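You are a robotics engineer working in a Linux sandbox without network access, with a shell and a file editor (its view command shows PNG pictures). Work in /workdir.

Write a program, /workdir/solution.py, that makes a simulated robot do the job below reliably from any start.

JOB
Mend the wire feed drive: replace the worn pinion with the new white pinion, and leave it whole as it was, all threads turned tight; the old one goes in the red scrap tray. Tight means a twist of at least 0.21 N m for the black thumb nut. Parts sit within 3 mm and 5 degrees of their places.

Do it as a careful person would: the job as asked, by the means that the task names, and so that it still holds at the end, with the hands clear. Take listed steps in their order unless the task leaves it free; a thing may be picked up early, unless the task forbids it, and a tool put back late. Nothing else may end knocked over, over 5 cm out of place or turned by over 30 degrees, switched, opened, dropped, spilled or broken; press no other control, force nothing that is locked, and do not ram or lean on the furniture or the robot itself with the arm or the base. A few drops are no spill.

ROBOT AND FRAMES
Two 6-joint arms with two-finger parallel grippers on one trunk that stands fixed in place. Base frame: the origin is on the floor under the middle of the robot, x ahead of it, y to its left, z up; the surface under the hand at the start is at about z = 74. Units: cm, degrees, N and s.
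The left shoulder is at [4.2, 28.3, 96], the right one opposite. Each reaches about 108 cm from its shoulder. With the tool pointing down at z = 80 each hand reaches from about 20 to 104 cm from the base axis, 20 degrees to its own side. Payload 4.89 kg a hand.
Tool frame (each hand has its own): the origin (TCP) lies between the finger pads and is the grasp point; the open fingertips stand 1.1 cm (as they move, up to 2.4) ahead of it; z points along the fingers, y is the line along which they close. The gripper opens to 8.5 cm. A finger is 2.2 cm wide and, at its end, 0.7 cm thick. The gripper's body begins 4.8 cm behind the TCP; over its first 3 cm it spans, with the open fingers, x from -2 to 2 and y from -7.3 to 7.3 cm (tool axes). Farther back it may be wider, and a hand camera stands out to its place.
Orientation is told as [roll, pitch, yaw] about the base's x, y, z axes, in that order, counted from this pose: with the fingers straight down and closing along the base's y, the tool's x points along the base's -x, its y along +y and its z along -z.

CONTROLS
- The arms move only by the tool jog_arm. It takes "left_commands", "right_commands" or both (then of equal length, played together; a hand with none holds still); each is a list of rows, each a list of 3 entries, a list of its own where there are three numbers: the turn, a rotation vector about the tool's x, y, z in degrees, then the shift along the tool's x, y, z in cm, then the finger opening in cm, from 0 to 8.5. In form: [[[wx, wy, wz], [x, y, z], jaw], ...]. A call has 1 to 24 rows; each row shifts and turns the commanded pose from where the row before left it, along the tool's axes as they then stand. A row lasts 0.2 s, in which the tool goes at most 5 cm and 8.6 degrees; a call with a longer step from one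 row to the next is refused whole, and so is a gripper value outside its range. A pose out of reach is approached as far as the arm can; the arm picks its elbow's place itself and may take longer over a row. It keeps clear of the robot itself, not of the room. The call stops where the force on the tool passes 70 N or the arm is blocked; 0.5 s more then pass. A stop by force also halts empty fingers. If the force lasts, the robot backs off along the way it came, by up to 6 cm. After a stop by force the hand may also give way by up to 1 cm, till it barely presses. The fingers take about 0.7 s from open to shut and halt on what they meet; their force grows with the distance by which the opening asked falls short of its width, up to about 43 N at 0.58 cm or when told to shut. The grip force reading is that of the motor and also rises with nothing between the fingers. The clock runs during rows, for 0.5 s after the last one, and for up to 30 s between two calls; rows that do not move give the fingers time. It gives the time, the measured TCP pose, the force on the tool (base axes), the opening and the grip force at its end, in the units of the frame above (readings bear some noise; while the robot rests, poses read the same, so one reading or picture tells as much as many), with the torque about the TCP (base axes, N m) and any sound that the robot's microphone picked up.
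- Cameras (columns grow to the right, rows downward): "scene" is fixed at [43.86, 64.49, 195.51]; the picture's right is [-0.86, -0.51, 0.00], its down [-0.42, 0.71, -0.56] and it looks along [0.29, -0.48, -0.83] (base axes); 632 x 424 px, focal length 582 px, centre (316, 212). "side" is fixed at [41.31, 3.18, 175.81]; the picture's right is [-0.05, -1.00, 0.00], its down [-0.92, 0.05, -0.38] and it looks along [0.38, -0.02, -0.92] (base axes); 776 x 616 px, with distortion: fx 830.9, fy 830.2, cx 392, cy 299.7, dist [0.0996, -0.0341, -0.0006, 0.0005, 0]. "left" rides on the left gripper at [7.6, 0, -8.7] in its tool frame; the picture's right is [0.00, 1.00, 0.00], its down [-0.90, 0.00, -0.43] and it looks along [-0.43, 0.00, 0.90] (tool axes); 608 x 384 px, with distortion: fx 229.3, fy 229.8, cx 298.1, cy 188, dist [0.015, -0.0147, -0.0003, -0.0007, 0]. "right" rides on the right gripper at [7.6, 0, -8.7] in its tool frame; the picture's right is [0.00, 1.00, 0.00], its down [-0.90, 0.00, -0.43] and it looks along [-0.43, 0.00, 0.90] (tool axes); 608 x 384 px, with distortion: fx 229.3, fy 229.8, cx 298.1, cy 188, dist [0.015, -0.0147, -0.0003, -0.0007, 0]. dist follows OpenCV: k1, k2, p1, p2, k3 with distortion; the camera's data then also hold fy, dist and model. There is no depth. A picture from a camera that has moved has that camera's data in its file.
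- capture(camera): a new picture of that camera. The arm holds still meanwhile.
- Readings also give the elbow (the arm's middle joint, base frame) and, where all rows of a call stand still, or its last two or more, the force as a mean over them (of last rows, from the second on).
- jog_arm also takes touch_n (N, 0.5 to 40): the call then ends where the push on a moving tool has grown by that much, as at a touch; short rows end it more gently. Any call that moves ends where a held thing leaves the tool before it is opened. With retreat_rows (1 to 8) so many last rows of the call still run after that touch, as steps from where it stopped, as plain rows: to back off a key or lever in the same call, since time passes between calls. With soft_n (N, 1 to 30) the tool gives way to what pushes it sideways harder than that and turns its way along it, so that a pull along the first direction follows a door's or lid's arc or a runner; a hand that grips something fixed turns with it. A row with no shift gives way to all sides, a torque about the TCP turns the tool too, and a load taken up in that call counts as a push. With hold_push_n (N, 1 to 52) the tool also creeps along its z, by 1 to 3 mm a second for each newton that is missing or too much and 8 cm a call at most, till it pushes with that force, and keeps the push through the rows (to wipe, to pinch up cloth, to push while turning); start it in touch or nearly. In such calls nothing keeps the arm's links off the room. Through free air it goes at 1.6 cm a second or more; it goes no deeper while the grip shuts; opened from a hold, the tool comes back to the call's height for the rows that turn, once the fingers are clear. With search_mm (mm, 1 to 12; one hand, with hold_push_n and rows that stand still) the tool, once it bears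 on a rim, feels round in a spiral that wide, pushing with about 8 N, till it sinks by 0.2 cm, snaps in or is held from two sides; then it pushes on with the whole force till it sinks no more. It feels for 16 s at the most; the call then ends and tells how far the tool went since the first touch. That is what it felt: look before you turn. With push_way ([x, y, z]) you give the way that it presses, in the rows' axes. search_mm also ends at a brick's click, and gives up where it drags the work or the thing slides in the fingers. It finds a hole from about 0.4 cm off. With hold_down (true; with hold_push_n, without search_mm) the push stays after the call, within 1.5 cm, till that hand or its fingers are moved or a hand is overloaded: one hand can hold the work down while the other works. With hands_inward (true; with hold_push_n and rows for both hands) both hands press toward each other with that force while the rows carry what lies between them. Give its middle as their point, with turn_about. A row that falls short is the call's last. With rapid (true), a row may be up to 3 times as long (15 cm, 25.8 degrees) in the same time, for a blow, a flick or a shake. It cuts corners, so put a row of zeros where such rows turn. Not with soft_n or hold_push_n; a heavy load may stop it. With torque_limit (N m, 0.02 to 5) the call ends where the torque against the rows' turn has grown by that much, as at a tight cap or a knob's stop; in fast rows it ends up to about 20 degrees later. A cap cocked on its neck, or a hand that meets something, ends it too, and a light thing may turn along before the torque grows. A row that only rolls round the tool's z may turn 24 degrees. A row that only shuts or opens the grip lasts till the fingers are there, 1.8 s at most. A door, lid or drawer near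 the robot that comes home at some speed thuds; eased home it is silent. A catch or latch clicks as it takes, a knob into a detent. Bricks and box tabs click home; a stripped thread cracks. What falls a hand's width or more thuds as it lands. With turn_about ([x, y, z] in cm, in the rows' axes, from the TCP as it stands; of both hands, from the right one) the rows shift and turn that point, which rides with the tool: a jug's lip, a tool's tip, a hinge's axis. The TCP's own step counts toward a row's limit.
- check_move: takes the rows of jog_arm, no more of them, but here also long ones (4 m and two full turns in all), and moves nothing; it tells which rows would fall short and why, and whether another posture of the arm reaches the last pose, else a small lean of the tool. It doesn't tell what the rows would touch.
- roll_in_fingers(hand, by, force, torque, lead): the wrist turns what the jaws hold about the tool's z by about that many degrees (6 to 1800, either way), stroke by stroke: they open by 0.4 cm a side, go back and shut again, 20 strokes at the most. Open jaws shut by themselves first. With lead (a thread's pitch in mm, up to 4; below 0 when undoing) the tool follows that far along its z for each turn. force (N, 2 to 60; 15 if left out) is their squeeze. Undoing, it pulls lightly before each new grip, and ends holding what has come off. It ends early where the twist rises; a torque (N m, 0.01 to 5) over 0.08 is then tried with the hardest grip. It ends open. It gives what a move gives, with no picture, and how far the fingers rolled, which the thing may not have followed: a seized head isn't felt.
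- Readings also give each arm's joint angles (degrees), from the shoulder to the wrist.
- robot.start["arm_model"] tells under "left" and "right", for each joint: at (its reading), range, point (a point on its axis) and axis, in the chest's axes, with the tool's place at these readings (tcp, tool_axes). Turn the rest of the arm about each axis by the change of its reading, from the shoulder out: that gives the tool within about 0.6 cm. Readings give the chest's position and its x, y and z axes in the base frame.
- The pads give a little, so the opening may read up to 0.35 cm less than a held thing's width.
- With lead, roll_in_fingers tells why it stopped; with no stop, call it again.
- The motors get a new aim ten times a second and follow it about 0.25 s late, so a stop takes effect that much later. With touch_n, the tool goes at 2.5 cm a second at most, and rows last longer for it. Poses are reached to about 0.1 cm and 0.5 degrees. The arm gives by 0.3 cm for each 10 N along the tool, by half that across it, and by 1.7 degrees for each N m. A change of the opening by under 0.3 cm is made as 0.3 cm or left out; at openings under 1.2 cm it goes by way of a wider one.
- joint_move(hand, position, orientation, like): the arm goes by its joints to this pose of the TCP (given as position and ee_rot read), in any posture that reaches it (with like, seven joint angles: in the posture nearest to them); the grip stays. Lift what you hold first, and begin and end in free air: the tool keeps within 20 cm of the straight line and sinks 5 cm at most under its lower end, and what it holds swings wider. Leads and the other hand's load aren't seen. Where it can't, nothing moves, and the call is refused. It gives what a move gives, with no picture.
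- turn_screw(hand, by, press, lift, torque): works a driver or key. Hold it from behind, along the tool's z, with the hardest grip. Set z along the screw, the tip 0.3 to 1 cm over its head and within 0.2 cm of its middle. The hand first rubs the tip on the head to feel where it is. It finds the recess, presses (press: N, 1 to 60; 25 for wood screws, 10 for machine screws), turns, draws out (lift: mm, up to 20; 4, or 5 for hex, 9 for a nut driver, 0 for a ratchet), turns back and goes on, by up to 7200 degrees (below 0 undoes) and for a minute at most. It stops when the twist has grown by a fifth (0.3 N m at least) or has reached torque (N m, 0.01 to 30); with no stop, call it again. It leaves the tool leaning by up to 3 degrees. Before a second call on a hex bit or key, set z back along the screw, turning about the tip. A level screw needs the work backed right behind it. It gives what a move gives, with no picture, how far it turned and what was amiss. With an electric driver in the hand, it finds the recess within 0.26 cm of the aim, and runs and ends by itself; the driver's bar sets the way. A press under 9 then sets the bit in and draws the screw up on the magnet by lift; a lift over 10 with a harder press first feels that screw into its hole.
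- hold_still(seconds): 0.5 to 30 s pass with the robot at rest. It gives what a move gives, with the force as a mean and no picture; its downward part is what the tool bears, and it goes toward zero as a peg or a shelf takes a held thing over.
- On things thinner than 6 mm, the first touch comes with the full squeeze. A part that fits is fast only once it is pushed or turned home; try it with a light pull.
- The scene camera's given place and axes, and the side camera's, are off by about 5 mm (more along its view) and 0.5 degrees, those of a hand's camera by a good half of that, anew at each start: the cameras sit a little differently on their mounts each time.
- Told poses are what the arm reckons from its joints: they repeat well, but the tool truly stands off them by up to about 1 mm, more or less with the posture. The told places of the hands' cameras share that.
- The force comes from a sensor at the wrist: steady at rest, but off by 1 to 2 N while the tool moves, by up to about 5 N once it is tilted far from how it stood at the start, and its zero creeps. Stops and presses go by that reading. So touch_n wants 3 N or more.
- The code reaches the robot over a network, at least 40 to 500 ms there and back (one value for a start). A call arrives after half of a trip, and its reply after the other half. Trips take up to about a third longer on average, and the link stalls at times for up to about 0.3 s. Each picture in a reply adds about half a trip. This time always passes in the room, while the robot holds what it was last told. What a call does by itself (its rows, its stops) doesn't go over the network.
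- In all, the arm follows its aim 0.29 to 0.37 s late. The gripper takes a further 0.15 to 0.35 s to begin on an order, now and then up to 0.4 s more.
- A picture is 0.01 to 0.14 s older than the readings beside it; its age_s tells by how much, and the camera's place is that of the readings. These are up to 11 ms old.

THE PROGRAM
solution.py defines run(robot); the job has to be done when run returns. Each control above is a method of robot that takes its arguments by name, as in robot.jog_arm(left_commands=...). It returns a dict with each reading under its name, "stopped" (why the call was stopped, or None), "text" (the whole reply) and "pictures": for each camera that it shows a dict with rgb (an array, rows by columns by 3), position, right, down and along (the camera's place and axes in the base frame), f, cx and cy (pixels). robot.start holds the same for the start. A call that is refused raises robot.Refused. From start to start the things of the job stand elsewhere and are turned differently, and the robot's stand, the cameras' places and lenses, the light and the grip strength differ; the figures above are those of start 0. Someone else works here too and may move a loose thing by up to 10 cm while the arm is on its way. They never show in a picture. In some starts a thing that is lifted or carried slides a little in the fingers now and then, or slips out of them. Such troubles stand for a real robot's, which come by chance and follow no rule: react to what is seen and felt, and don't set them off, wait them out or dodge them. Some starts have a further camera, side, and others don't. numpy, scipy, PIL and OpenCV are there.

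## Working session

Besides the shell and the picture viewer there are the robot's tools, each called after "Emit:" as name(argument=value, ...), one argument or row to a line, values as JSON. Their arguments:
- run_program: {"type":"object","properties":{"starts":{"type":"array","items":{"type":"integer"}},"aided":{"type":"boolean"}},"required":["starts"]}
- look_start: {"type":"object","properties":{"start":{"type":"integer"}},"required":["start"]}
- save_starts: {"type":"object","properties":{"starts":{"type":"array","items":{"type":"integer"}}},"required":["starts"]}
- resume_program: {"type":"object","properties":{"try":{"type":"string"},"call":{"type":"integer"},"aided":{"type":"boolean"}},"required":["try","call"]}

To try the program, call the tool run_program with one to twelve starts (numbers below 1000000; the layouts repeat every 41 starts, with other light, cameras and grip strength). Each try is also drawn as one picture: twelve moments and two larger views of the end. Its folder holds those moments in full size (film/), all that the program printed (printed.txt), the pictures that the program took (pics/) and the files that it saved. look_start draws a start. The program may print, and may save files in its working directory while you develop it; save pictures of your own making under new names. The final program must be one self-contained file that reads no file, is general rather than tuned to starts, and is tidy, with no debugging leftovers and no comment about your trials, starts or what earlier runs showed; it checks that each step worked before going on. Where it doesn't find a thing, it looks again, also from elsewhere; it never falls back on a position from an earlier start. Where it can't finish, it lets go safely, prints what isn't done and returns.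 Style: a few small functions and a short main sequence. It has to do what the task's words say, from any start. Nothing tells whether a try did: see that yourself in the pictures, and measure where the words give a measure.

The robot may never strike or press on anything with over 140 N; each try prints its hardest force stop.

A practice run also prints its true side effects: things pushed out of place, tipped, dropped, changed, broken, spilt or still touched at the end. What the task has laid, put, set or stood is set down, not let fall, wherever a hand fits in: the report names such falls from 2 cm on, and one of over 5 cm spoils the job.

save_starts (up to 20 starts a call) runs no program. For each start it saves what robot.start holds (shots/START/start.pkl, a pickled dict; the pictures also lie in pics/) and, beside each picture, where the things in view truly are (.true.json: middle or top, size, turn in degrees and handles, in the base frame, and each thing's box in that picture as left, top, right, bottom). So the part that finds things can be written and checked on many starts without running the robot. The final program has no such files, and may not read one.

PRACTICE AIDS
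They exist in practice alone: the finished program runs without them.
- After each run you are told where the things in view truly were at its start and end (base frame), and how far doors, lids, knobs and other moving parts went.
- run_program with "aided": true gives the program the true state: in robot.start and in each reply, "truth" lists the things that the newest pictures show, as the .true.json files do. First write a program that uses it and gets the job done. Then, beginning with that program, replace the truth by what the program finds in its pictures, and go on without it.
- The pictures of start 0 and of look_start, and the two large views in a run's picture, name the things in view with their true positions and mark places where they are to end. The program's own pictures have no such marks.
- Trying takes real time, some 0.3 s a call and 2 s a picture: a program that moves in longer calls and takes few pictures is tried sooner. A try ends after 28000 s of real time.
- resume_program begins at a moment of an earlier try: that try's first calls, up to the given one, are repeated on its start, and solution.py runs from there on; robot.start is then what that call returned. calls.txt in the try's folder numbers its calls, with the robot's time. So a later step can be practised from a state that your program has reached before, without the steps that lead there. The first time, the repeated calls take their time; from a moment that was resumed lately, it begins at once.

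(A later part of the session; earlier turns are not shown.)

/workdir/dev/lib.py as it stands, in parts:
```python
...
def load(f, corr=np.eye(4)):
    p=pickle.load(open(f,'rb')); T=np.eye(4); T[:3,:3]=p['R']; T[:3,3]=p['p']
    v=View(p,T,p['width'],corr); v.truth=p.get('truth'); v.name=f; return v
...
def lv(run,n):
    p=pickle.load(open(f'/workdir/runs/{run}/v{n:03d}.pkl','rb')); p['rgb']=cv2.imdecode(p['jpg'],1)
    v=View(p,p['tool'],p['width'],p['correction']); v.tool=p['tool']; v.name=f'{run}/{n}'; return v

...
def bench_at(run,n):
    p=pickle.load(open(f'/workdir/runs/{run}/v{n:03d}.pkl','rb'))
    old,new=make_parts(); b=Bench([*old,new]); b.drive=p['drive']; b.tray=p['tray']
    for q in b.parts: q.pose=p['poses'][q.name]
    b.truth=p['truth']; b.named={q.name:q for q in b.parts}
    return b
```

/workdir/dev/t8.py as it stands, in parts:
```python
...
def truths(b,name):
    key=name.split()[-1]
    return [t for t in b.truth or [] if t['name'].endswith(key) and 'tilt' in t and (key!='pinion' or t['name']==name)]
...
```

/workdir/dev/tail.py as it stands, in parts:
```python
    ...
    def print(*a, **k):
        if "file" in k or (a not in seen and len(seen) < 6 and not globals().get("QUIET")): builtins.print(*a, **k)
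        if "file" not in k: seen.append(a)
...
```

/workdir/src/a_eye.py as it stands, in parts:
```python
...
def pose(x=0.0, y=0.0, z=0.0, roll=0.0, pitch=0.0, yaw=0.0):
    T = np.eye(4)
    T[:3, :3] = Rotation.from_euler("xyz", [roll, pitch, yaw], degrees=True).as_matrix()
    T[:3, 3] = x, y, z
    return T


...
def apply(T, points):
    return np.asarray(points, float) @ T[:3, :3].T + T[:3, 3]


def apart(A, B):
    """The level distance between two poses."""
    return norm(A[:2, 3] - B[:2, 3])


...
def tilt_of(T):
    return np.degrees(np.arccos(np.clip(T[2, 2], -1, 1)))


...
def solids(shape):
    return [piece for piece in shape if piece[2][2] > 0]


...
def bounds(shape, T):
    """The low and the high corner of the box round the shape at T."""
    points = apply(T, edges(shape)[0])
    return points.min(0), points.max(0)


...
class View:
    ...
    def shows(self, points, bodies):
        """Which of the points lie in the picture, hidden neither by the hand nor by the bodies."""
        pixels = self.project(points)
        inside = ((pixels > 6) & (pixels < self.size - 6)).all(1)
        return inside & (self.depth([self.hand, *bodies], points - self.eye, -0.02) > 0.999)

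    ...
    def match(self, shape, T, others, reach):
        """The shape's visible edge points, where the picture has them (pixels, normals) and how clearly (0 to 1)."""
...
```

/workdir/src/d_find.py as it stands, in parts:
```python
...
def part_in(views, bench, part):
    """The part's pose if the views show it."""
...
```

```bash
cd /workdir; cat src/e_act.py src/z_job.py
```

```text
# ------------------------------------------------------------------ handling

TRIES = 12
YAW_LIMIT = 135
PLAY = 1.1                      # by which the fingers are wider than a part as they come
LEAD, THREAD = 0.125, 2200      # of the nuts: cm a turn, and degrees from first thread to tight
TIGHT = 0.30                    # N m
WOBBLE = [(0, 0), (0.16, 0), (-0.16, 0), (0, 0.16), (0, -0.16), (0.3, 0), (-0.3, 0)]


def room(bench, part, tool, width):
    """The gap that the open hand has at this pose, up to 1 cm."""
    return min(gap((gripper(width + PLAY), tool), bench.bodies(but=part)), 1.0)


def proper_grasp(bench, part):
    """The tool's pose for the grip with which the part is put in, if it can be had."""
    usual = yaw_of(bench.drive @ part.seat @ part.grip)
    tools = [part.pose @ pose(yaw=turn) @ part.grip for turn in part.turns]
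    if bench.over_seat(part) < 1.5:
        return min(tools, key=lambda tool: abs(yaw_of(tool) - usual))
    merits = [(room(bench, part, tool, part.width) - abs(yaw_of(tool) - usual) / 1000, tool)
              for tool in tools if abs(yaw_of(tool)) <= YAW_LIMIT and tilt_of(part.pose) < 8]
    merit, tool = max(merits, key=lambda pair: pair[0], default=(0, None))
    return tool if merit > 0.05 else None


def any_grasps(part):
    """Ways to take a part however it lies, with the fingers closing across its axis: (tool's pose, width)."""
    up = part.pose[:3, 2]
    if abs(up[2]) < 0.95:
        yaws = np.degrees(np.arctan2(up[1], up[0])) + np.array([0, 180])
    else:
        yaws = yaw_of(part.pose) + np.array(ROUND if len(part.turns) > 2 else (0, 90, 180, 270))
    centre = apply(part.pose, part.shape[0][1])
    for yaw, pitch in product(yaws, (-30, -15, 0, 15, 30)):
        heading = pose(*centre, yaw=yaw)
        low, high = bounds(part.shape, inv(heading) @ part.pose)
        lean = np.sin(np.radians(pitch))
        tips = heading @ hand_pose(-1.3 * lean, (low + high)[1] / 2, max(low[2] + 0.2 + 1.1 * abs(lean), -1.0), 0, pitch)
        if (high - low)[1] < 6 and abs(yaw_of(tips)) <= YAW_LIMIT:
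            yield tips @ pose(z=-FINGERTIPS), (high - low)[1]


def close_on(arm, bench, part, tool, width):
    """Brings the open fingers down round the part and shuts them."""
    arm.jaw = width + PLAY
    top = bench.table + CLEAR if bench.over_drive(tool, 2) else bounds(*part.body)[1][2] + 1
    arm.travel(tool @ pose(z=-max(top + FINGERTIPS - tool[2, 3], 1)), bench.table + TRAVEL)
    arm.feel(tool, 8)
    if (inv(arm.tool) @ tool)[2, 3] > 0.3:
        raise Trouble(f"the fingers met something over the {part.name}")
    off = (inv(tool) @ arm.tool)[:3, 3]
    arm.hold = inv(tool @ pose(off[0], 0, off[2])) @ part.pose
    arm.grip(0.0)
    if abs(arm.width - width) > 0.35:
        raise Trouble(f"the fingers missed the {part.name}")


def lift(arm, bench, part):
    """Takes charge of the gripped part; on the drive, draws it up by feel."""
    arm.part, arm.least_width, part.fast = part, arm.width - 0.8, False
    if bench.over_drive(part.pose, 2) and arm.feel(raised(arm.tool @ arm.hold, bench.table + CLEAR) @ inv(arm.hold), 30):
        raise Trouble(f"the {part.name} does not come off")


def carry(arm, bench, goal):
    """Carries the held part to a pose: high over the drive and low elsewhere."""
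    start = arm.tool @ arm.hold
    hang = max(T[2, 3] - bounds(arm.part.shape, T)[0][2] for T in (start, goal))
    low, high = bench.table + LOW + hang, bench.table + CLEAR + hang
    line = [pose(*a) @ DOWN @ arm.hold for a in np.linspace(numbers(arm.tool @ DOWN), numbers(goal @ inv(arm.hold) @ DOWN), 40)]
    near = [T for T in line if bench.over_drive(T, 6.5)]
    out, back = [raised(start, low)], [raised(goal, low)]
    if near:
        out = out * (near[0] is not line[0]) + [raised(near[0], low)] * (near[0] is not line[0]) + [raised(near[0], high)]
        back = [raised(near[-1], high)] + [raised(near[-1], low), *back] * (near[-1] is not line[-1])
    arm.move(*[T @ inv(arm.hold) for T in [*out, *back, goal]])


def held_at(arm, place):
    """The held part's pose at a place, turned as the part allows so that the hand stands as usual."""
    return min((place @ pose(yaw=turn) for turn in arm.part.turns),
               key=lambda T: abs(yaw_of(T @ inv(arm.hold)) - yaw_of(arm.part.grip)))


def release(arm):
    arm.forget_part()
    arm.grip(arm.width + PLAY)
    arm.move(arm.tool @ pose(z=-3))


def set_down(arm, bench, place):
    """Lowers the held part onto a place until it stands there."""
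    part = arm.part
    carry(arm, bench, pose(z=3) @ place)
    touched = arm.feel(pose(z=-1) @ place @ inv(arm.hold), 4)
    note("set down", part.name, "height", (arm.tool @ arm.hold - place)[2, 3].round(2))  #DEV
    if not touched or (arm.tool @ arm.hold - place)[2, 3] > 0.9:
        bench.places = [T for T in bench.places if apart(T, place) > 5]
        raise Trouble(f"the {part.name} did not meet the ground where it should")
    release(arm)


def free_place(bench, part, tool, hold, toward):
    """A pose on a bare place near the given one, with room for the part and for a hand that is turned like tool."""
    T = raised(tool @ hold, 0)
    T = pose(*-T[:2, 3], -bounds(part.shape, T)[0][2]) @ T
    others = bench.bodies(but=part)
    for spacing, place in product((5, 3), sorted(bench.places, key=lambda place: apart(place, toward))):
        place = pose(*place[:3, 3]) @ T
        if gap((part.shape, place), others) > spacing and gap((gripper(5), place @ inv(hold)), others) > 1:
            return place
    raise Trouble("there is no bare place on the table")


def park(arm, bench, toward):
    upright = held_at(arm, bench.drive) if tilt_of(inv(arm.part.grip) @ inv(arm.hold)) < 1 else arm.tool @ arm.hold
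    set_down(arm, bench, free_place(bench, arm.part, upright @ inv(arm.hold), arm.hold, toward))


def turn_up(arm, bench, part):
    """Moves a part that lies badly to a bare place, and turns it toward upright as far as one grip allows."""
    find_bare_places(arm, bench)
    plans = []
    for tool, width in any_grasps(part):
        cramped = 200 * max(0, 0.5 - room(bench, part, tool, width))
        for pitch in range(-30, 61, 15):
            after = hand_pose(0, 0, 0, 90 * arm.outward, pitch)
            effort = (tilt_of(tool @ DOWN) + abs(pitch) / 2) / 10 + width
            plans.append((tilt_of(after @ inv(tool) @ part.pose) + cramped + effort, tool, width, after))
    if not plans:
        raise Trouble(f"the {part.name} cannot be gripped as it lies")
    cost, tool, width, after = min(plans, key=lambda plan: plan[0])
    note("turn up", part.name, round(cost), numbers(tool @ DOWN), round(width, 2), numbers(after @ DOWN))  #DEV
    place = free_place(bench, part, after, inv(tool) @ part.pose, part.pose)
    close_on(arm, bench, part, tool, width)
    lift(arm, bench, part)
    set_down(arm, bench, place)


def fetch(arm, bench, part):
    """Takes a part by its proper grip and tells so; where that cannot be had, puts it more handily instead."""
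    tool = proper_grasp(bench, part)
    if tool is None:
        turn_up(arm, bench, part)
        return False
    close_on(arm, bench, part, tool, part.width)
    lift(arm, bench, part)
    return True


def insert(arm, bench, seat, depth):
    """Threads the held part onto its post and lowers it to within depth of its seat."""
    tool = seat @ inv(arm.hold)
    carry(arm, bench, raised(seat, bench.table + CLEAR))
    for x, y in WOBBLE:
        if x or y:
            arm.move(pose(z=0.7) @ arm.tool, raised(tool @ pose(x, y), arm.tool[2, 3] + 0.7))
        arm.feel(pose(z=-0.8) @ tool @ pose(x, y), 8)
        note("insert", arm.part.name, (x, y), "height", (arm.tool - tool)[2, 3].round(2), arm.sounds[-1])  #DEV
        if (arm.tool - tool)[2, 3] < depth:
            return
    raise Trouble(f"the {arm.part.name} does not go onto its post")


def stroke(arm, bench, nut, yaw, **options):
    """Turns the gripped nut until the hand has this yaw, following it along its thread."""
    height = (nut.pose - bench.drive @ nut.seat)[2, 3]
    degrees = yaw_of(arm.tool) - yaw
    sink = np.clip(LEAD * degrees / 360, min(height - 1, 0), max(height, 0))
    turned = arm.spin(degrees, sink, **options)
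    nut.pose = pose(z=-sink * turned / degrees) @ nut.pose
    return abs(turned)


def take_new_grip(arm, nut, yaw):
    arm.grip(nut.width + PLAY)
    arm.spin(yaw_of(arm.tool) - yaw, (arm.tool - nut.pose @ nut.grip)[2, 3])
    arm.grip(0.0)
    if abs(arm.width - nut.width) > 0.35:
        raise Trouble(f"the fingers missed the {nut.name}")


def unscrew(arm, bench, nut):
    """Turns a nut back, stroke by stroke, until a light pull lifts it."""
    close_on(arm, bench, nut, hand_pose(*(nut.pose @ nut.grip)[:3, 3], -YAW_LIMIT), nut.width)
    nut.fast, turned = False, 0.0
    while turned < 2 * THREAD:
        turned += stroke(arm, bench, nut, YAW_LIMIT)
        if bench.over_seat(nut) > 0.6 and not arm.feel(pose(z=0.7) @ arm.tool, 6):
            note("unscrewed", turned)  #DEV
            arm.hold = inv(nut.grip)
            return lift(arm, bench, nut)
        take_new_grip(arm, nut, -YAW_LIMIT)
    raise Trouble(f"the {nut.name} does not come off its thread")


def twist_up(arm, zero):
    """Turns on in small steps for as long as the nut may be getting tight. Tells whether it did."""
    curve = []  #DEV
    for step in range(12):
        arm.play([pose(yaw=4), np.eye(4), np.eye(4)])
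        curve.append(round(arm.twist - zero, 2)); note("  twist", round(yaw_of(arm.tool)), curve)  #DEV
        if arm.twist - zero > TIGHT:
            return True
        if step > 5 and arm.twist - zero < 0.08:
            break
    return False


def screw_on(arm, bench, nut):
    """Turns the nut that is gripped on its stud until it is tight."""
    turned = 0.0
    while turned < 2 * THREAD:
        arm.grip(nut.width + PLAY)
        zero = arm.twist
        take_new_grip(arm, nut, YAW_LIMIT)
        turned += 20 + stroke(arm, bench, nut, -YAW_LIMIT, per_row=24 if bench.over_seat(nut) > 0.3 else 8, torque_limit=0.2)
        note("stroke", round(turned), arm.stopped[:40], arm.twist, arm.width, arm.tool[2, 3], bench.over_seat(nut))  #DEV
        if arm.stopped and twist_up(arm, zero):
            return
    raise Trouble(f"the {nut.name} does not get tight")


def let_go(arm, bench):
    """Frees the hand: what it holds is set down, if that can be done."""
    for _ in range(3):
        try:
            if arm.part:
                park(arm, bench, arm.tool)
        except Trouble as trouble:
            print(trouble)
    if arm.part:
        arm.forget_part()
    arm.grip(max(arm.width + PLAY, arm.jaw))
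    arm.play(arm.steps([raised(arm.tool, max(arm.tool[2, 3], bench.table + TRAVEL))], 2.0))


def persist(step, arm, bench, *things):
    """Repeats a step until it tells that its aim is reached."""
    for _ in range(TRIES):
        try:
            note("==", step.__name__, [getattr(t, "name", "") for t in things])  #DEV
            if step(arm, bench, *things):
                return
        except Trouble as trouble:
            print(trouble)
            note("TROUBLE", trouble, numbers(inv(bench.drive) @ arm.tool @ DOWN) if bench.drive is not None else "")  #DEV
            let_go(arm, bench)
    raise Trouble(f"gave up after {TRIES} tries")


# ------------------------------------------------------------------- the job

HANDOVER = pose(60, -4)     # both hands reach the table here


def take_off(arm, bench, part):
    """Takes a part off the drive. Done once it is seen standing on the table, well clear."""
    toward = HANDOVER if part.colour == "brown" else bench.drive @ pose(-20, 4)
    if not part.fast:
        find(arm, bench, part)
        if tilt_of(part.pose) < 8 and not bench.over_drive(part.pose, 7) and apart(part.pose, toward) < 30:
            return True
    find_bare_places(arm, bench)
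    if part.colour == "black" and bench.over_seat(part) < 1.1:
        unscrew(arm, bench, part)
    elif not fetch(arm, bench, part):
        return False
    park(arm, bench, toward)
    return False


def put_on(arm, bench, part):
    """Fetches a part and makes it fast. Done once it is seen in its seat."""
    find(arm, bench, part)
    if bench.over_seat(part) < 0.3 and (part.fast or part.colour not in ("black", "blue")):
        return True
    if part.colour == "black" and bench.over_seat(part) < 1.1:
        close_on(arm, bench, part, hand_pose(*(part.pose @ part.grip)[:3, 3], YAW_LIMIT), part.width)
    elif fetch(arm, bench, part):
        arm.sounds.clear()
        insert(arm, bench, held_at(arm, bench.drive @ part.seat), {"black": 1.05, "blue": 0.7}.get(part.colour, 0.8))
        if part.colour == "blue":
            arm.feel(pose(z=-3) @ arm.tool, 25)
            part.fast = any("snap" in sound or "click" in sound for sound in arm.sounds)
            note("cap", arm.sounds, (arm.tool @ arm.hold - bench.drive @ part.seat)[2, 3])  #DEV
        part.pose = raised(bench.drive @ part.seat, (arm.forget_part().pose)[2, 3])
    else:
        return False
    if part.colour == "black":
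        screw_on(arm, bench, part)
        part.fast = True
    let_go(arm, bench)
    return False


def look_at_worn(arm, bench, part):
    """Lets the second hand learn where its camera sits, from the part that the first has set down for it."""
    find(arm, bench, part)
    part.pose = calibrate(arm, views_round(arm, part.pose, (-90, 0, 90)), part.shape, part.pose)
    return True


def scrap(arm, bench, part):
    """Stands a part in the tray. Done once it is seen there."""
    find_tray(arm, bench)
    find(arm, bench, part)
    if bench.over_tray(part.pose):
        return True
    if fetch(arm, bench, part):
        set_down(arm, bench, held_at(arm, bench.tray @ pose(z=TRAY_FLOOR)))
    return False


def stand_by(arm, bench):
    """Takes the hand out of the other's way."""
    arm.travel(hand_pose(52, 45 * arm.outward, bench.table + 33), bench.table + TRAVEL + 5)


def run(robot):
    left, right = Arm(robot, "left"), Arm(robot, "right")
    old, new = make_parts()
    bench = Bench([*old, new])
    worn = old[-1]
    watch(robot, bench)  #DEV
    try:
        stand_by(right, bench)
        persist(find_drive, left, bench)
        for part in old:
            persist(take_off, left, bench, part)
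        stand_by(left, bench)
        persist(look_at_worn, right, bench, worn)
        persist(scrap, right, bench, worn)
        stand_by(right, bench)
        for part in [new, *old[-2::-1]]:
            persist(put_on, left, bench, part)
        stand_by(left, bench)
        print("done")
    except Trouble as trouble:
        print("not done:", trouble)
```

```bash
cd /workdir; cat dev/hooks.py dev/tail.py dev/lib.py dev/t8.py dev/ev.py dev/x_flip.py dev/x_upright.py; du -sh runs; df -h . | tail -1
```

```text
import pickle, time
np.set_printoptions(precision=2, suppress=True, linewidth=200)
_LOG = open("log.txt", "w"); _T = [0.0]; _N = [0]
def note(*a):
    print("%6.1f" % _T[0], *a, file=_LOG, flush=True)
def trace(arm, options):
    r = arm.reply; _T[0] = r["time"]
    note("      .", arm.side[0], numbers(arm.tool @ DOWN), "w", arm.width, "F", r[arm.side + "_force"], "T", arm.twist, options or "", arm.stopped[:60], arm.sounds[-1])
_CAP = {}
def keep_view(arm, picture):
    _N[0] += 1; p = {k: v for k, v in picture.items() if k != "rgb"}
    p.update(tool=arm.tool, width=arm.width, correction=arm.correction, jpg=cv2.imencode(".png", picture["rgb"])[1], truth=_CAP.get("truth"))
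    b = _CAP.get("bench")
    if b: p.update(drive=b.drive, tray=b.tray, poses={q.name: q.pose for q in b.parts})
    pickle.dump(p, open("v%03d.pkl" % _N[0], "wb")); note("view", _N[0])
def show_ranks(ranks, bench, part):
    ranks.sort(key=lambda r: -r[0]); seen = []
    for score, f, n, c, T in ranks:
        key = (round(tilt_of(T) / 20), *np.round(T[:2, 3] / 4))
        if key not in seen and len(seen) < 3:
            seen.append(key); note("  guess", part.name, "score %.0f found %.2f n %d colour %.2f tilt %.0f" % (score, f, n, c, tilt_of(T)), numbers(inv(bench.drive) @ T), "of", len(ranks))
    for t in _CAP.get("truth") or []:
        if t["name"].endswith(part.name.split()[-1]) and "tilt" in t:
            note("  guess truth", t["name"], apply(inv(bench.drive), t["centre"]), "yaw", t["yaw"], "tilt", t["tilt"])
def watch(robot, bench):
    _CAP["bench"] = bench; capture = robot.capture
    def wrapped(**k):
        r = capture(**k); _CAP["truth"] = r.get("truth"); 
        if isinstance(_CAP["truth"], dict): _CAP["truth"] = _CAP["truth"].get("things")
        return r
    robot.capture = wrapped




_run = run
def run(robot):
    import traceback, builtins, sys
    global print
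    seen = []
    def print(*a, **k):
        if "file" in k or (a not in seen and len(seen) < 6 and not globals().get("QUIET")): builtins.print(*a, **k)
        if "file" not in k: seen.append(a)
    try: _run(robot)
    except Exception as e:
        note(traceback.format_exc()); builtins.print("CRASH", repr(e)[:150])
import sys,glob,pickle,os,json
os.environ['OMP_NUM_THREADS']='1'; os.environ['OPENBLAS_NUM_THREADS']='1'
sys.path.insert(0,'/workdir/dev')
for _f in sorted(glob.glob('/workdir/src/[0a-y]_*.py')): exec(compile(open(_f).read(),_f,'exec'))
np.set_printoptions(precision=3,suppress=True,linewidth=200)
def load(f, corr=np.eye(4)):
    p=pickle.load(open(f,'rb')); T=np.eye(4); T[:3,:3]=p['R']; T[:3,3]=p['p']
    v=View(p,T,p['width'],corr); v.truth=p.get('truth'); v.name=f; return v
def overlay(v, bodies, crop=None, sc=4, others=(), gain=1, text=''):
    im=np.clip(v.rgb*gain,0,255).astype(np.uint8)
    x0,y0,x1,y1=crop or (0,0,im.shape[1],im.shape[0])
    im=cv2.resize(im[y0:y1,x0:x1],None,fx=sc,fy=sc,interpolation=cv2.INTER_CUBIC)
    for k,(shape,T) in enumerate(bodies):
        pts=v.match(shape,T,[b for j,b in enumerate(bodies) if j!=k]+list(others),1)[0]
        for u in v.project(apply(T,pts)): cv2.circle(im,(int(round((u[0]-x0+.5)*sc-.5)),int(round((u[1]-y0+.5)*sc-.5))),1,(255,0,255),-1)
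    cv2.putText(im,text,(3,14),0,.45,(255,255,0))
    return im
def around(v,T,r=40):
    c=np.clip(v.project(apply(T,[[0,0,1]]))[0].astype(int),r,v.size-r); return (c[0]-r,c[1]-r,c[0]+r,c[1]+r)
def tile(ims, cols, out):
    h=max(i.shape[0] for i in ims); w=max(i.shape[1] for i in ims)
    M=np.zeros((-(-len(ims)//cols)*h,cols*w,3),np.uint8)
    for k,i in enumerate(ims): M[(k//cols)*h:(k//cols)*h+i.shape[0],(k%cols)*w:(k%cols)*w+i.shape[1]]=i
    cv2.imwrite(out,M[...,::-1])
def labels(v):
    im=np.full(v.rgb.shape,(255,0,255),np.uint8)
    for k,c in dict(mat=(0,110,0),steel=(128,128,128),black=(0,0,0),white=(255,255,255),red=(255,0,0),brass=(255,220,0),brown=(150,70,0),blue=(0,0,255)).items(): im[v.colours[k]]=c
    return im
VERBOSE=[True]
def note(*a):
    if VERBOSE[0]: print(*a)
def lv(run,n):
    p=pickle.load(open(f'/workdir/runs/{run}/v{n:03d}.pkl','rb')); p['rgb']=cv2.imdecode(p['jpg'],1)
    v=View(p,p['tool'],p['width'],p['correction']); v.tool=p['tool']; v.name=f'{run}/{n}'; return v

def show_ranks(ranks, bench, part):
    if not VERBOSE[0]: return
    ranks.sort(key=lambda r: -r[0]); seen = []
    for score, f, n, c, T in ranks:
        key = (round(tilt_of(T) / 20), *np.round(T[:2, 3] / 4))
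        if key not in seen and len(seen) < 4:
            seen.append(key); print("  guess", part.name, "score %.0f found %.2f n %d colour %.2f tilt %.0f" % (score, f, n, c, tilt_of(T)), numbers(inv(bench.drive) @ T).round(2), "of", len(ranks))
def bench_at(run,n):
    p=pickle.load(open(f'/workdir/runs/{run}/v{n:03d}.pkl','rb'))
    old,new=make_parts(); b=Bench([*old,new]); b.drive=p['drive']; b.tray=p['tray']
    for q in b.parts: q.pose=p['poses'][q.name]
    b.truth=p['truth']; b.named={q.name:q for q in b.parts}
    return b
from lib import *
import warnings; warnings.simplefilter('ignore')
VERBOSE[0]=False
def truths(b,name):
    key=name.split()[-1]
    return [t for t in b.truth or [] if t['name'].endswith(key) and 'tilt' in t and (key!='pinion' or t['name']==name)]
if __name__=='__main__':
    cases=[('015_start28',37,'wire guide'),('015_start3',44,'wire guide'),('015_start3',133,'right feed roller'),('015_start17',188,'right feed roller'),
     ('015_start28',379,'white pinion'),('015_start17',673,'cap'),('015_start3',83,'right thumb nut'),('015_start3',86,'right thumb nut'),('015_start3',69,'cap'),('015_start3',202,'bearing bar'),('015_start9',363,'white pinion'),('015_start3',155,'wire guide')]
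    ims=[]
    for run,n,name in cases:
        b=bench_at(run,n); p=b.named[name]; ts=truths(b,name); v=lv(run,n)
        c=min((t['centre'] for t in ts),key=lambda c:norm(np.array(c[:2])-v.tool[:2,3])) if ts else p.pose[:3,3]*[1,1,0]+[0,0,75]
        crop=around(v,pose(*c)@pose(z=-1),40 if name!='bearing bar' else 80); sc=4 if name!='bearing bar' else 2
        ims.append(overlay(v,[],crop,sc,text=f'{run[9:]}/{n}'))
        ims.append(cv2.resize(labels(v)[crop[1]:crop[3],crop[0]:crop[2]],None,fx=sc,fy=sc,interpolation=0))
    tile(ims,6,'/workdir/v/a.png')
import sys,re
# compact event log: found lines with the nearest truth
run=sys.argv[1]; t0=float(sys.argv[2]) if len(sys.argv)>2 else 0; t1=float(sys.argv[3]) if len(sys.argv)>3 else 1e9
import numpy as np
truth=[]; view=0; last=''; best=''; out=[]
for l in open(f'/workdir/runs/{run}/log.txt'):
    m=re.match(r' *([\d.]+) (.*)',l)
    if not m: print(l.rstrip()); continue
    t,r=float(m[1]),m[2]
    if r.startswith('      .'): continue
    if r.startswith('view'): view=int(r.split()[1]); truth=[]; best=''; continue
    if 'guess truth' in r:
        c=np.array(re.search(r'\[(.*)\]',r)[1].split(),float); truth.append((c,r.split('tilt')[1].strip())); continue
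    if 'guess' in r:
        if not best: best=re.search(r'score.*?tilt',r)[0][:-4].replace('score ','s').replace('found ','f').replace('colour ','c').replace('n ','n')
        continue
    if not t0<=t<=t1: continue
    if r.startswith('found'):
        c=np.array(re.search(r'\[(.*)\]',r)[1].split(),float)
        s=f"v{view} found {r[6:r.index('[')].strip()} ({c[0]:.1f},{c[1]:.1f},{c[2]:.1f}) tilt {r.split('tilt')[1].strip()} {best}"
        if truth:
            k=min(truth,key=lambda q:np.hypot(*(q[0][:2]-c[:2]))); s+=f" | true ({k[0][0]:.1f},{k[0][1]:.1f},{k[0][2]:.1f}) {k[1]}"
        r=s
    r=re.sub(r' +',' ',r)
    if r.startswith('=='):
        if r==last: continue
        last=r
    if r.startswith('TROUBLE'): r=f'v{view} '+r
    if r.startswith('set down') and abs(float(r.split()[-1]))<0.15: continue
    if r.startswith(('stroke','  twist',' twist','check')): continue
    if out and out[-1][1][5:40]==r[5:40] and 'TROUBLE' in r: continue
    out.append((t,r))
for t,r in out: print(int(t),r[:150])


import random
_lying = lying_poses
def truth_of(part):
    return [t for t in _CAP.get("truth") or [] if t["name"].endswith(part.name.split()[-1]) and "tilt" in t
            and (not part.name.endswith("pinion") or t["name"] == part.name)]
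def lying_poses(part):
    ts = truth_of(part)
    if len(ts) > 1 and part.pose is not None:
        ts = [min(ts, key=lambda t: norm(np.array(t["centre"][:2]) - part.pose[:2, 3]))]
    want = ts[0]["tilt"] if ts else 0
    poses = list(_lying(part)); off = min(abs(tilt_of(T) - want) for T in poses)
    return (T for T in poses if abs(tilt_of(T) - want) < off + 1)

def turn_down(arm, bench, part):
    find_bare_places(arm, bench)
    plans = []
    for tool, width in any_grasps(part):
        cramped = 200 * max(0, 0.5 - room(bench, part, tool, width))
        for pitch in range(-30, 61, 15):
            after = hand_pose(0, 0, 0, 90 * arm.outward, pitch)
            plans.append((-tilt_of(after @ inv(tool) @ part.pose) + cramped + random.random(), tool, width, after))
    cost, tool, width, after = min(plans, key=lambda plan: plan[0])
    note("turn down", part.name, round(cost), numbers(tool @ DOWN), round(width, 2), numbers(after @ DOWN))
    place = free_place(bench, part, after, inv(tool) @ part.pose, part.pose)
    close_on(arm, bench, part, tool, width)
    lift(arm, bench, part)
    set_down(arm, bench, place)
    return True

def down_step(arm, bench, part):
    find(arm, bench, part); return turn_down(arm, bench, part)

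def up_step(arm, bench, part):
    find(arm, bench, part)
    if proper_grasp(bench, part) is not None and not bench.over_drive(part.pose, 7): return True
    if fetch(arm, bench, part): park(arm, bench, bench.drive @ pose(-20, 4))

def drop_step(arm, bench, part):
    find(arm, bench, part)
    if not fetch(arm, bench, part): return False
    x, y = random.uniform(-7, 0), random.uniform(-6, 6)
    T = held_at(arm, bench.drive @ pose(x, y, CLEAR))
    carry(arm, bench, T)
    arm.move(T @ pose(roll=random.uniform(-12, 12), pitch=random.uniform(-12, 12)) @ inv(arm.hold))
    note("DROP", part.name, x, y)
    arm.forget_part(); arm.grip(arm.width + PLAY); let_go(arm, bench)
    return True

def run(robot):
    global TRIES
    left, right = Arm(robot, "left"), Arm(robot, "right")
    old, new = make_parts()
    bench = Bench([*old, new]); watch(robot, bench)
    random.seed(int(robot.start["left_position"][0] * 100) + int(robot.start["pictures"]["left"]["rgb"].sum() % 1000))
    stand_by(right, bench)
    persist(find_drive, left, bench)
    note("check", robot.check_move(left_commands=[[[0, 0, 0], [0, 0, -2], 3]]))
    note("check", robot.check_move(left_commands=[[[0, 0, 0], [0, 0, -2], 3], [[0, 0, 0], [60, 60, -2], 3]]))
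    for part in old:
        persist(take_off, left, bench, part)
    TRIES = 5
    for part in [old[5], old[6], old[0], old[3], new]:
        for step in (down_step, down_step, up_step):
            try: persist(step, left, bench, part)
            except Trouble as t: note("GAVE UP", t)
    for part in [old[5], old[6], old[1], old[4], new, old[2]]:
        for step in (drop_step, up_step):
            try: persist(step, left, bench, part)
            except Trouble as t: note("GAVE UP", t)

QUIET = True


_lying = lying_poses
def lying_poses(part):
    return (T for T in _lying(part) if tilt_of(T) < 1)
2.0G	runs
/dev/vda        252G  3.6G   78G   5% /
```

View /workdir/start0/pics/000_side.png

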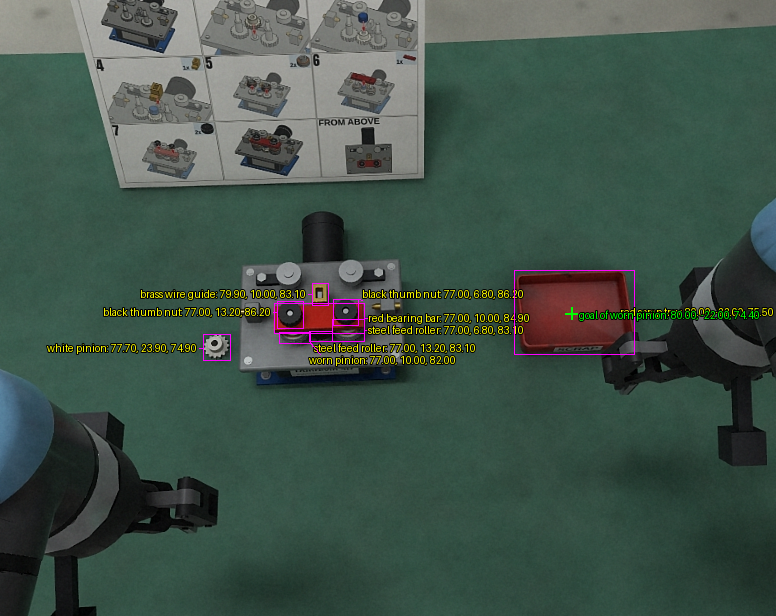

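```bash
cd /workdir; ls runs/013_start43 | grep -v pkl; cat runs/013_start43/printed.txt | head; cat > dev/cases.py <<'EOF'
from t8 import *
import re
# (run, n, name, pair?) for every call of part_in that was logged
out=[]; seen=set()
for run in sorted(os.listdir('/workdir/runs')):
    if not run.startswith(('013','014','015')): continue
    f=f'/workdir/runs/{run}/log.txt'
    if not os.path.exists(f): continue
    name=None; views=[]; 
    L=[l for l in open(f) if not l[7:].startswith('      .')]
    for i,l in enumerate(L):
        r=l[7:].strip()
        m=re.match(r"== (\w+) \['(.*)'\]",r)
        if m: name=m[2]
        if r.startswith('view') and name:
            n=int(r.split()[1])
            b=bench_at(run,n)
            if b.drive is None: continue
            p=pickle.load(open(f'/workdir/runs/{run}/v{n:03d}.pkl','rb'))
            z=p['tool'][2,3]-b.table
            prev=pickle.load(open(f'/workdir/runs/{run}/v{n-1:03d}.pkl','rb'))
            pair=abs(prev['tool'][2,3]-p['tool'][2,3])<0.3 and abs(apart(prev['tool'],p['tool'])-10)<0.5 and z<19
            ts=truths(b,name)
            if not ts or not (pair or z>24): continue
            mid=(prev['tool']+p['tool'])/2
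            t=min(ts,key=lambda t:norm(np.array(t['centre'][:2])-(mid[:2,3] if pair or b.named[name].pose is None else b.named[name].pose[:2,3])))
            if pair and norm(np.array(t['centre'][:2])-mid[:2,3])>6: continue
            key=(run,name.split()[-1],pair,*np.round(np.array(t['centre'])*2),round(t['tilt']/10))
            if key in seen: continue
            seen.add(key); out.append((run,n,name,pair,t))
pickle.dump(out,open('/workdir/dev/cases.pkl','wb'))
from collections import Counter
print(len(out)); 
for k,c in sorted(Counter((c[2].split()[-1],c[3],round(c[4]['tilt']/10)*10) for c in out).items()): print(k,c)
print(out[0])
EOF
cd dev; time python cases.py
```

```text
calls.txt
film
film.png
log.txt
pics
printed.txt
solution.py
the bearing bar slipped from the fingers
the left thumb nut slipped from the fingers
done
406
('bar', np.False_, 0) 9
('bar', np.False_, 180) 2
('bar', np.True_, 0) 13
('bar', np.True_, 180) 1
('cap', np.False_, 0) 12
('cap', np.False_, 90) 7
('cap', np.False_, 180) 16
('cap', np.True_, 0) 14
('cap', np.True_, 90) 7
('cap', np.True_, 180) 17
('guide', np.False_, 0) 14
('guide', np.False_, 90) 18
('guide', np.False_, 130) 1
('guide', np.False_, 180) 3
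('guide', np.True_, 0) 16
('guide', np.True_, 90) 18
('guide', np.True_, 130) 1
('guide', np.True_, 180) 3
('nut', np.False_, 0) 24
('nut', np.False_, 90) 11
('nut', np.False_, 180) 8
('nut', np.True_, 0) 26
('nut', np.True_, 90) 11
('nut', np.True_, 180) 8
('pinion', np.False_, 0) 26
('pinion', np.False_, 90) 7
('pinion', np.False_, 110) 1
('pinion', np.False_, 180) 4
('pinion', np.True_, 0) 29
('pinion', np.True_, 90) 7
('pinion', np.True_, 110) 1
('pinion', np.True_, 180) 4
('roller', np.False_, 0) 24
('roller', np.False_, 90) 5
('roller', np.False_, 130) 1
('roller', np.False_, 180) 1
('roller', np.True_, 0) 27
('roller', np.True_, 90) 6
('roller', np.True_, 110) 1
('roller', np.True_, 130) 1
('roller', np.True_, 180) 1
('013_start42', 6, 'right thumb nut', np.False_, {'name': 'black thumb nut', 'centre': [72.0, -8.2, 86.2], 'size': [2.8, 2.7, 1.6], 'yaw': -90.0, 'tilt': 0, 'foot_top_z': [85.4, 87.0]})
real	0m1.782s
user	0m1.381s
sys	0m0.241s
```

```bash
cd /workdir/dev; cat > bench1.py <<'EOF'
from t8 import *
import t8, lib, time
from multiprocessing import Pool
cases=pickle.load(open('/workdir/dev/cases.pkl','rb'))
def centre_of(part,T):
    lo,hi=bounds(solids(part.shape),np.eye(4)); return apply(T,(lo+hi)/2)
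def one(k):
    run,n,name,pair,t=cases[k]
    b=bench_at(run,n); p=b.named[name]
    views=[lv(run,n-1),lv(run,n)] if pair else [lv(run,n)]
    vis=any(v.shows(np.array([t['centre']]),[]).all() for v in views)
    ranks=[]
    lib.show_ranks=lambda r,*a: ranks.extend(r)
    t0=time.time(); T=lib.part_in(views,b,p); dt=time.time()-t0
    ranks.sort(key=lambda r:-r[0])
    def err(T): return norm(centre_of(p,T)-t['centre']), abs(tilt_of(T)-t['tilt'])
    def good(T):
        e,a=err(T)
        if not pair: return e<2
        return e<0.45 and (a<10 or name=='bearing bar' and a>170)
    res='none' if T is None else 'ok' if good(T) else 'WRONG'
    right=next((r for r in ranks if good(r[4])),None); wrong=next((r for r in ranks if not good(r[4])),None)
    f=lambda r: '-' if r is None else 's%.0f f%.2f n%d c%.2f t%.0f e%.2f'%(*r[:4],tilt_of(r[4]),err(r[4])[0])
    return k,res,vis,dt,f(right),f(wrong),(right[0] if right else None),(wrong[0] if wrong else None)
if __name__=='__main__':
    sel=[k for k,c in enumerate(cases) if eval(sys.argv[1],dict(run=c[0],n=c[1],name=c[2],pair=c[3],tilt=c[4]['tilt'],k=k))]
    with Pool(2) as P: R=P.map(one,sel,1)
    from collections import Counter
    for k,res,vis,dt,a,b,sa,sb in R:
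        run,n,name,pair,t=cases[k]
        if vis and (res!='ok' or len(sys.argv)>2 or (pair and sb is not None and sb>0.8*sa)): print(k,run[4:],n,name,'pair' if pair else 'wide','tilt',t['tilt'],res,'| right',a,'| wrong',b)
    print(Counter((r[1],bool(cases[r[0]][3])) for r in R if r[2]), 'time mean %.1f max %.1f'%(np.mean([r[3] for r in R]),max(r[3] for r in R)))
EOF
time python bench1.py 'pair'
```

```text
13 start42 26 cap pair tilt 0 ok | right s102 f0.77 n113 c0.96 t0 e0.11 | wrong s96 f0.61 n145 c0.96 t180 e0.11
35 start43 26 cap pair tilt 0 ok | right s100 f0.78 n112 c0.95 t0 e0.10 | wrong s96 f0.63 n146 c0.95 t180 e0.11
40 start43 40 worn pinion pair tilt 0 ok | right s147 f0.51 n277 c0.90 t0 e0.33 | wrong s140 f0.49 n216 c0.95 t114 e0.29
68 start44 31 cap pair tilt 180 ok | right s105 f0.81 n146 c0.97 t180 e0.10 | wrong s88 f0.82 n113 c0.98 t0 e0.11
70 start44 34 cap pair tilt 180 ok | right s115 f0.74 n145 c0.94 t180 e0.09 | wrong s100 f0.74 n113 c0.95 t0 e0.10
92 start45 26 cap pair tilt 0 ok | right s99 f0.71 n113 c0.97 t0 e0.18 | wrong s93 f0.57 n146 c0.97 t180 e0.19
114 start17 26 cap pair tilt 0 ok | right s95 f0.70 n113 c0.97 t0 e0.10 | wrong s88 f0.55 n146 c0.98 t180 e0.09
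118 start17 34 wire guide pair tilt 0 ok | right s277 f0.79 n310 c0.92 t0 e0.14 | wrong s222 f0.68 n300 c0.86 t180 e0.13
124 start17 54 wire guide pair tilt 90 none | right - | wrong s71 f0.31 n315 c0.74 t90 e0.71
127 start17 123 cap pair tilt 180 ok | right s112 f0.74 n146 c0.94 t180 e0.07 | wrong s96 f0.74 n112 c0.94 t0 e0.07
129 start17 126 cap pair tilt 180 ok | right s114 f0.74 n145 c0.96 t180 e0.11 | wrong s97 f0.73 n113 c0.97 t0 e0.11
131 start17 129 cap pair tilt 180 ok | right s118 f0.77 n146 c0.96 t180 e0.15 | wrong s99 f0.74 n113 c0.97 t0 e0.16
133 start17 132 cap pair tilt 180 ok | right s124 f0.81 n145 c0.96 t180 e0.08 | wrong s106 f0.81 n113 c0.96 t0 e0.09
135 start17 135 cap pair tilt 180 ok | right s118 f0.77 n146 c0.97 t180 e0.08 | wrong s104 f0.79 n112 c0.97 t0 e0.08
139 start17 141 cap pair tilt 180 ok | right s124 f0.81 n146 c0.96 t180 e0.10 | wrong s107 f0.82 n113 c0.97 t0 e0.12
152 start17 164 right feed roller pair tilt 90 WRONG | right - | wrong s113 f0.45 n257 c0.61 t180 e15.44
169 start28 23 wire guide pair tilt 0 ok | right s275 f0.83 n308 c0.87 t0 e0.17 | wrong s220 f0.70 n297 c0.84 t180 e0.17
171 start28 26 cap pair tilt 0 ok | right s102 f0.77 n113 c0.96 t0 e0.12 | wrong s99 f0.62 n146 c0.96 t180 e0.12
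175 start28 34 wire guide pair tilt 90 ok | right s102 f0.41 n319 c0.72 t90 e0.30 | wrong s96 f0.41 n320 c0.72 t90 e0.60
177 start28 43 wire guide pair tilt 90 WRONG | right s94 f0.37 n314 c0.75 t90 e0.41 | wrong s115 f0.45 n318 c0.74 t90 e0.49
179 start28 46 wire guide pair tilt 90 WRONG | right s99 f0.38 n318 c0.78 t90 e0.43 | wrong s94 f0.39 n314 c0.71 t90 e0.52
181 start28 49 wire guide pair tilt 90 ok | right s109 f0.41 n318 c0.78 t90 e0.37 | wrong s90 f0.39 n291 c0.75 t90 e0.51
183 start28 67 wire guide pair tilt 90 WRONG | right s91 f0.35 n318 c0.78 t90 e0.43 | wrong s108 f0.43 n312 c0.76 t90 e0.50
185 start28 70 wire guide pair tilt 90 none | right - | wrong s102 f0.38 n318 c0.79 t90 e0.46
188 start28 92 cap pair tilt 180 ok | right s125 f0.83 n144 c0.92 t180 e0.16 | wrong s111 f0.86 n113 c0.93 t0 e0.16
190 start28 95 cap pair tilt 180 ok | right s119 f0.77 n146 c0.95 t180 e0.13 | wrong s103 f0.79 n113 c0.95 t0 e0.12
194 start28 101 cap pair tilt 0 ok | right s106 f0.82 n113 c0.95 t0 e0.07 | wrong s99 f0.64 n146 c0.95 t180 e0.08
206 start28 123 right feed roller pair tilt 90 WRONG | right - | wrong s68 f0.32 n214 c0.62 t128 e15.99
209 start28 207 right feed roller pair tilt 90 none | right - | wrong s90 f0.28 n413 c0.66 t90 e5.30
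211 start28 210 right feed roller pair tilt 90 WRONG | right - | wrong s88 f0.50 n202 c0.90 t128 e29.41
213 start28 353 white pinion pair tilt 0 WRONG | right s29 f0.59 n66 c0.99 t0 e0.18 | wrong s41 f0.52 n226 c0.24 t114 e16.18
214 start28 356 white pinion pair tilt 114 WRONG | right - | wrong s78 f0.39 n251 c0.67 t90 e8.06
216 start28 364 white pinion pair tilt 180 ok | right s141 f0.52 n190 c0.94 t180 e0.10 | wrong s119 f0.41 n211 c0.93 t114 e0.58
218 start28 367 white pinion pair tilt 180 ok | right s149 f0.56 n190 c0.94 t180 e0.12 | wrong s125 f0.43 n212 c0.93 t114 e0.59
220 start28 370 white pinion pair tilt 180 ok | right s137 f0.50 n190 c0.93 t180 e0.13 | wrong s118 f0.40 n211 c0.93 t114 e0.66
224 start28 376 white pinion pair tilt 90 WRONG | right s86 f0.38 n273 c0.78 t90 e0.33 | wrong s136 f0.55 n245 c0.96 t114 e0.58
226 start28 379 white pinion pair tilt 90 WRONG | right s117 f0.41 n274 c0.89 t90 e0.29 | wrong s121 f0.45 n216 c0.90 t114 e0.60
229 start28 384 wire guide pair tilt 90 WRONG | right - | wrong s115 f0.52 n266 c0.69 t90 e1.12
231 start28 387 wire guide pair tilt 90 WRONG | right - | wrong s94 f0.47 n295 c0.62 t90 e1.13
233 start28 390 wire guide pair tilt 90 WRONG | right - | wrong s110 f0.51 n248 c0.69 t90 e1.13
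235 start28 393 wire guide pair tilt 90 WRONG | right - | wrong s103 f0.44 n317 c0.69 t90 e0.68
242 start28 410 cap pair tilt 0 ok | right s106 f0.80 n114 c0.95 t0 e0.14 | wrong s101 f0.65 n144 c0.95 t180 e0.14
255 start28 436 left feed roller pair tilt 110 WRONG | right - | wrong s175 f0.24 n510 c1.00 t0 e8.59
256 start28 438 left feed roller pair tilt 180 WRONG | right - | wrong s137 f0.42 n256 c0.73 t128 e1.04
258 start28 441 left feed roller pair tilt 127 none | right - | wrong s87 f0.38 n478 c0.62 t128 e9.66
263 start28 507 white pinion pair tilt 0 WRONG | right - | wrong s88 f0.29 n98 c0.81 t114 e75.84
278 start3 26 cap pair tilt 0 ok | right s94 f0.71 n112 c0.95 t0 e0.13 | wrong s88 f0.56 n146 c0.96 t180 e0.12
284 start3 37 wire guide pair tilt 180 none | right s121 f0.39 n297 c0.82 t180 e0.08 | wrong s110 f0.37 n308 c0.83 t132 e0.40
290 start3 55 wire guide pair tilt 90 none | right s90 f0.34 n314 c0.77 t90 e0.28 | wrong s68 f0.33 n287 c0.71 t0 e0.86
292 start3 61 wire guide pair tilt 0 ok | right s256 f0.80 n299 c0.86 t0 e0.10 | wrong s205 f0.68 n305 c0.77 t180 e0.11
296 start3 69 cap pair tilt 180 ok | right s118 f0.78 n146 c0.94 t180 e0.16 | wrong s106 f0.83 n113 c0.94 t0 e0.15
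298 start3 72 cap pair tilt 180 ok | right s118 f0.78 n146 c0.94 t180 e0.17 | wrong s101 f0.78 n112 c0.94 t0 e0.16
302 start3 78 cap pair tilt 0 ok | right s95 f0.72 n112 c0.96 t0 e0.11 | wrong s90 f0.57 n146 c0.96 t180 e0.13
314 start3 100 right feed roller pair tilt 90 WRONG | right - | wrong s72 f0.40 n341 c0.62 t128 e13.98
316 start3 114 right feed roller pair tilt 0 WRONG | right - | wrong s103 f0.53 n218 c0.65 t180 e0.15
330 start3 162 cap pair tilt 180 ok | right s123 f0.81 n146 c0.96 t180 e0.18 | wrong s107 f0.83 n112 c0.97 t0 e0.17
334 start3 168 cap pair tilt 0 ok | right s100 f0.79 n112 c0.93 t0 e0.17 | wrong s95 f0.63 n146 c0.94 t180 e0.17
358 start9 26 cap pair tilt 0 ok | right s89 f0.67 n112 c0.96 t0 e0.09 | wrong s82 f0.52 n146 c0.96 t180 e0.10
370 start9 65 cap pair tilt 180 ok | right s119 f0.79 n145 c0.94 t180 e0.09 | wrong s100 f0.77 n113 c0.95 t0 e0.09
372 start9 68 cap pair tilt 180 ok | right s112 f0.73 n146 c0.96 t180 e0.07 | wrong s94 f0.71 n112 c0.96 t0 e0.07
374 start9 71 cap pair tilt 180 ok | right s111 f0.72 n144 c0.95 t180 e0.09 | wrong s93 f0.68 n113 c0.95 t0 e0.09
376 start9 74 cap pair tilt 0 ok | right s94 f0.70 n114 c0.98 t0 e0.11 | wrong s86 f0.55 n144 c0.98 t180 e0.11
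386 start9 93 right feed roller pair tilt 90 WRONG | right - | wrong s45 f0.33 n148 c0.68 t128 e20.50
388 start9 96 right feed roller pair tilt 0 WRONG | right - | wrong s93 f0.51 n203 c0.66 t180 e0.11
394 start9 386 cap pair tilt 180 none | right - | wrong s-20 f0.25 n57 c0.00 t0 e14.12
398 start9 401 cap pair tilt 0 ok | right s104 f0.79 n113 c0.97 t0 e0.14 | wrong s97 f0.63 n146 c0.96 t180 e0.14
Counter({('ok', True): 184, ('WRONG', True): 21, ('none', True): 7}) time mean 4.6 max 15.9
real	8m22.984s
user	16m31.095s
sys	0m2.211s
```

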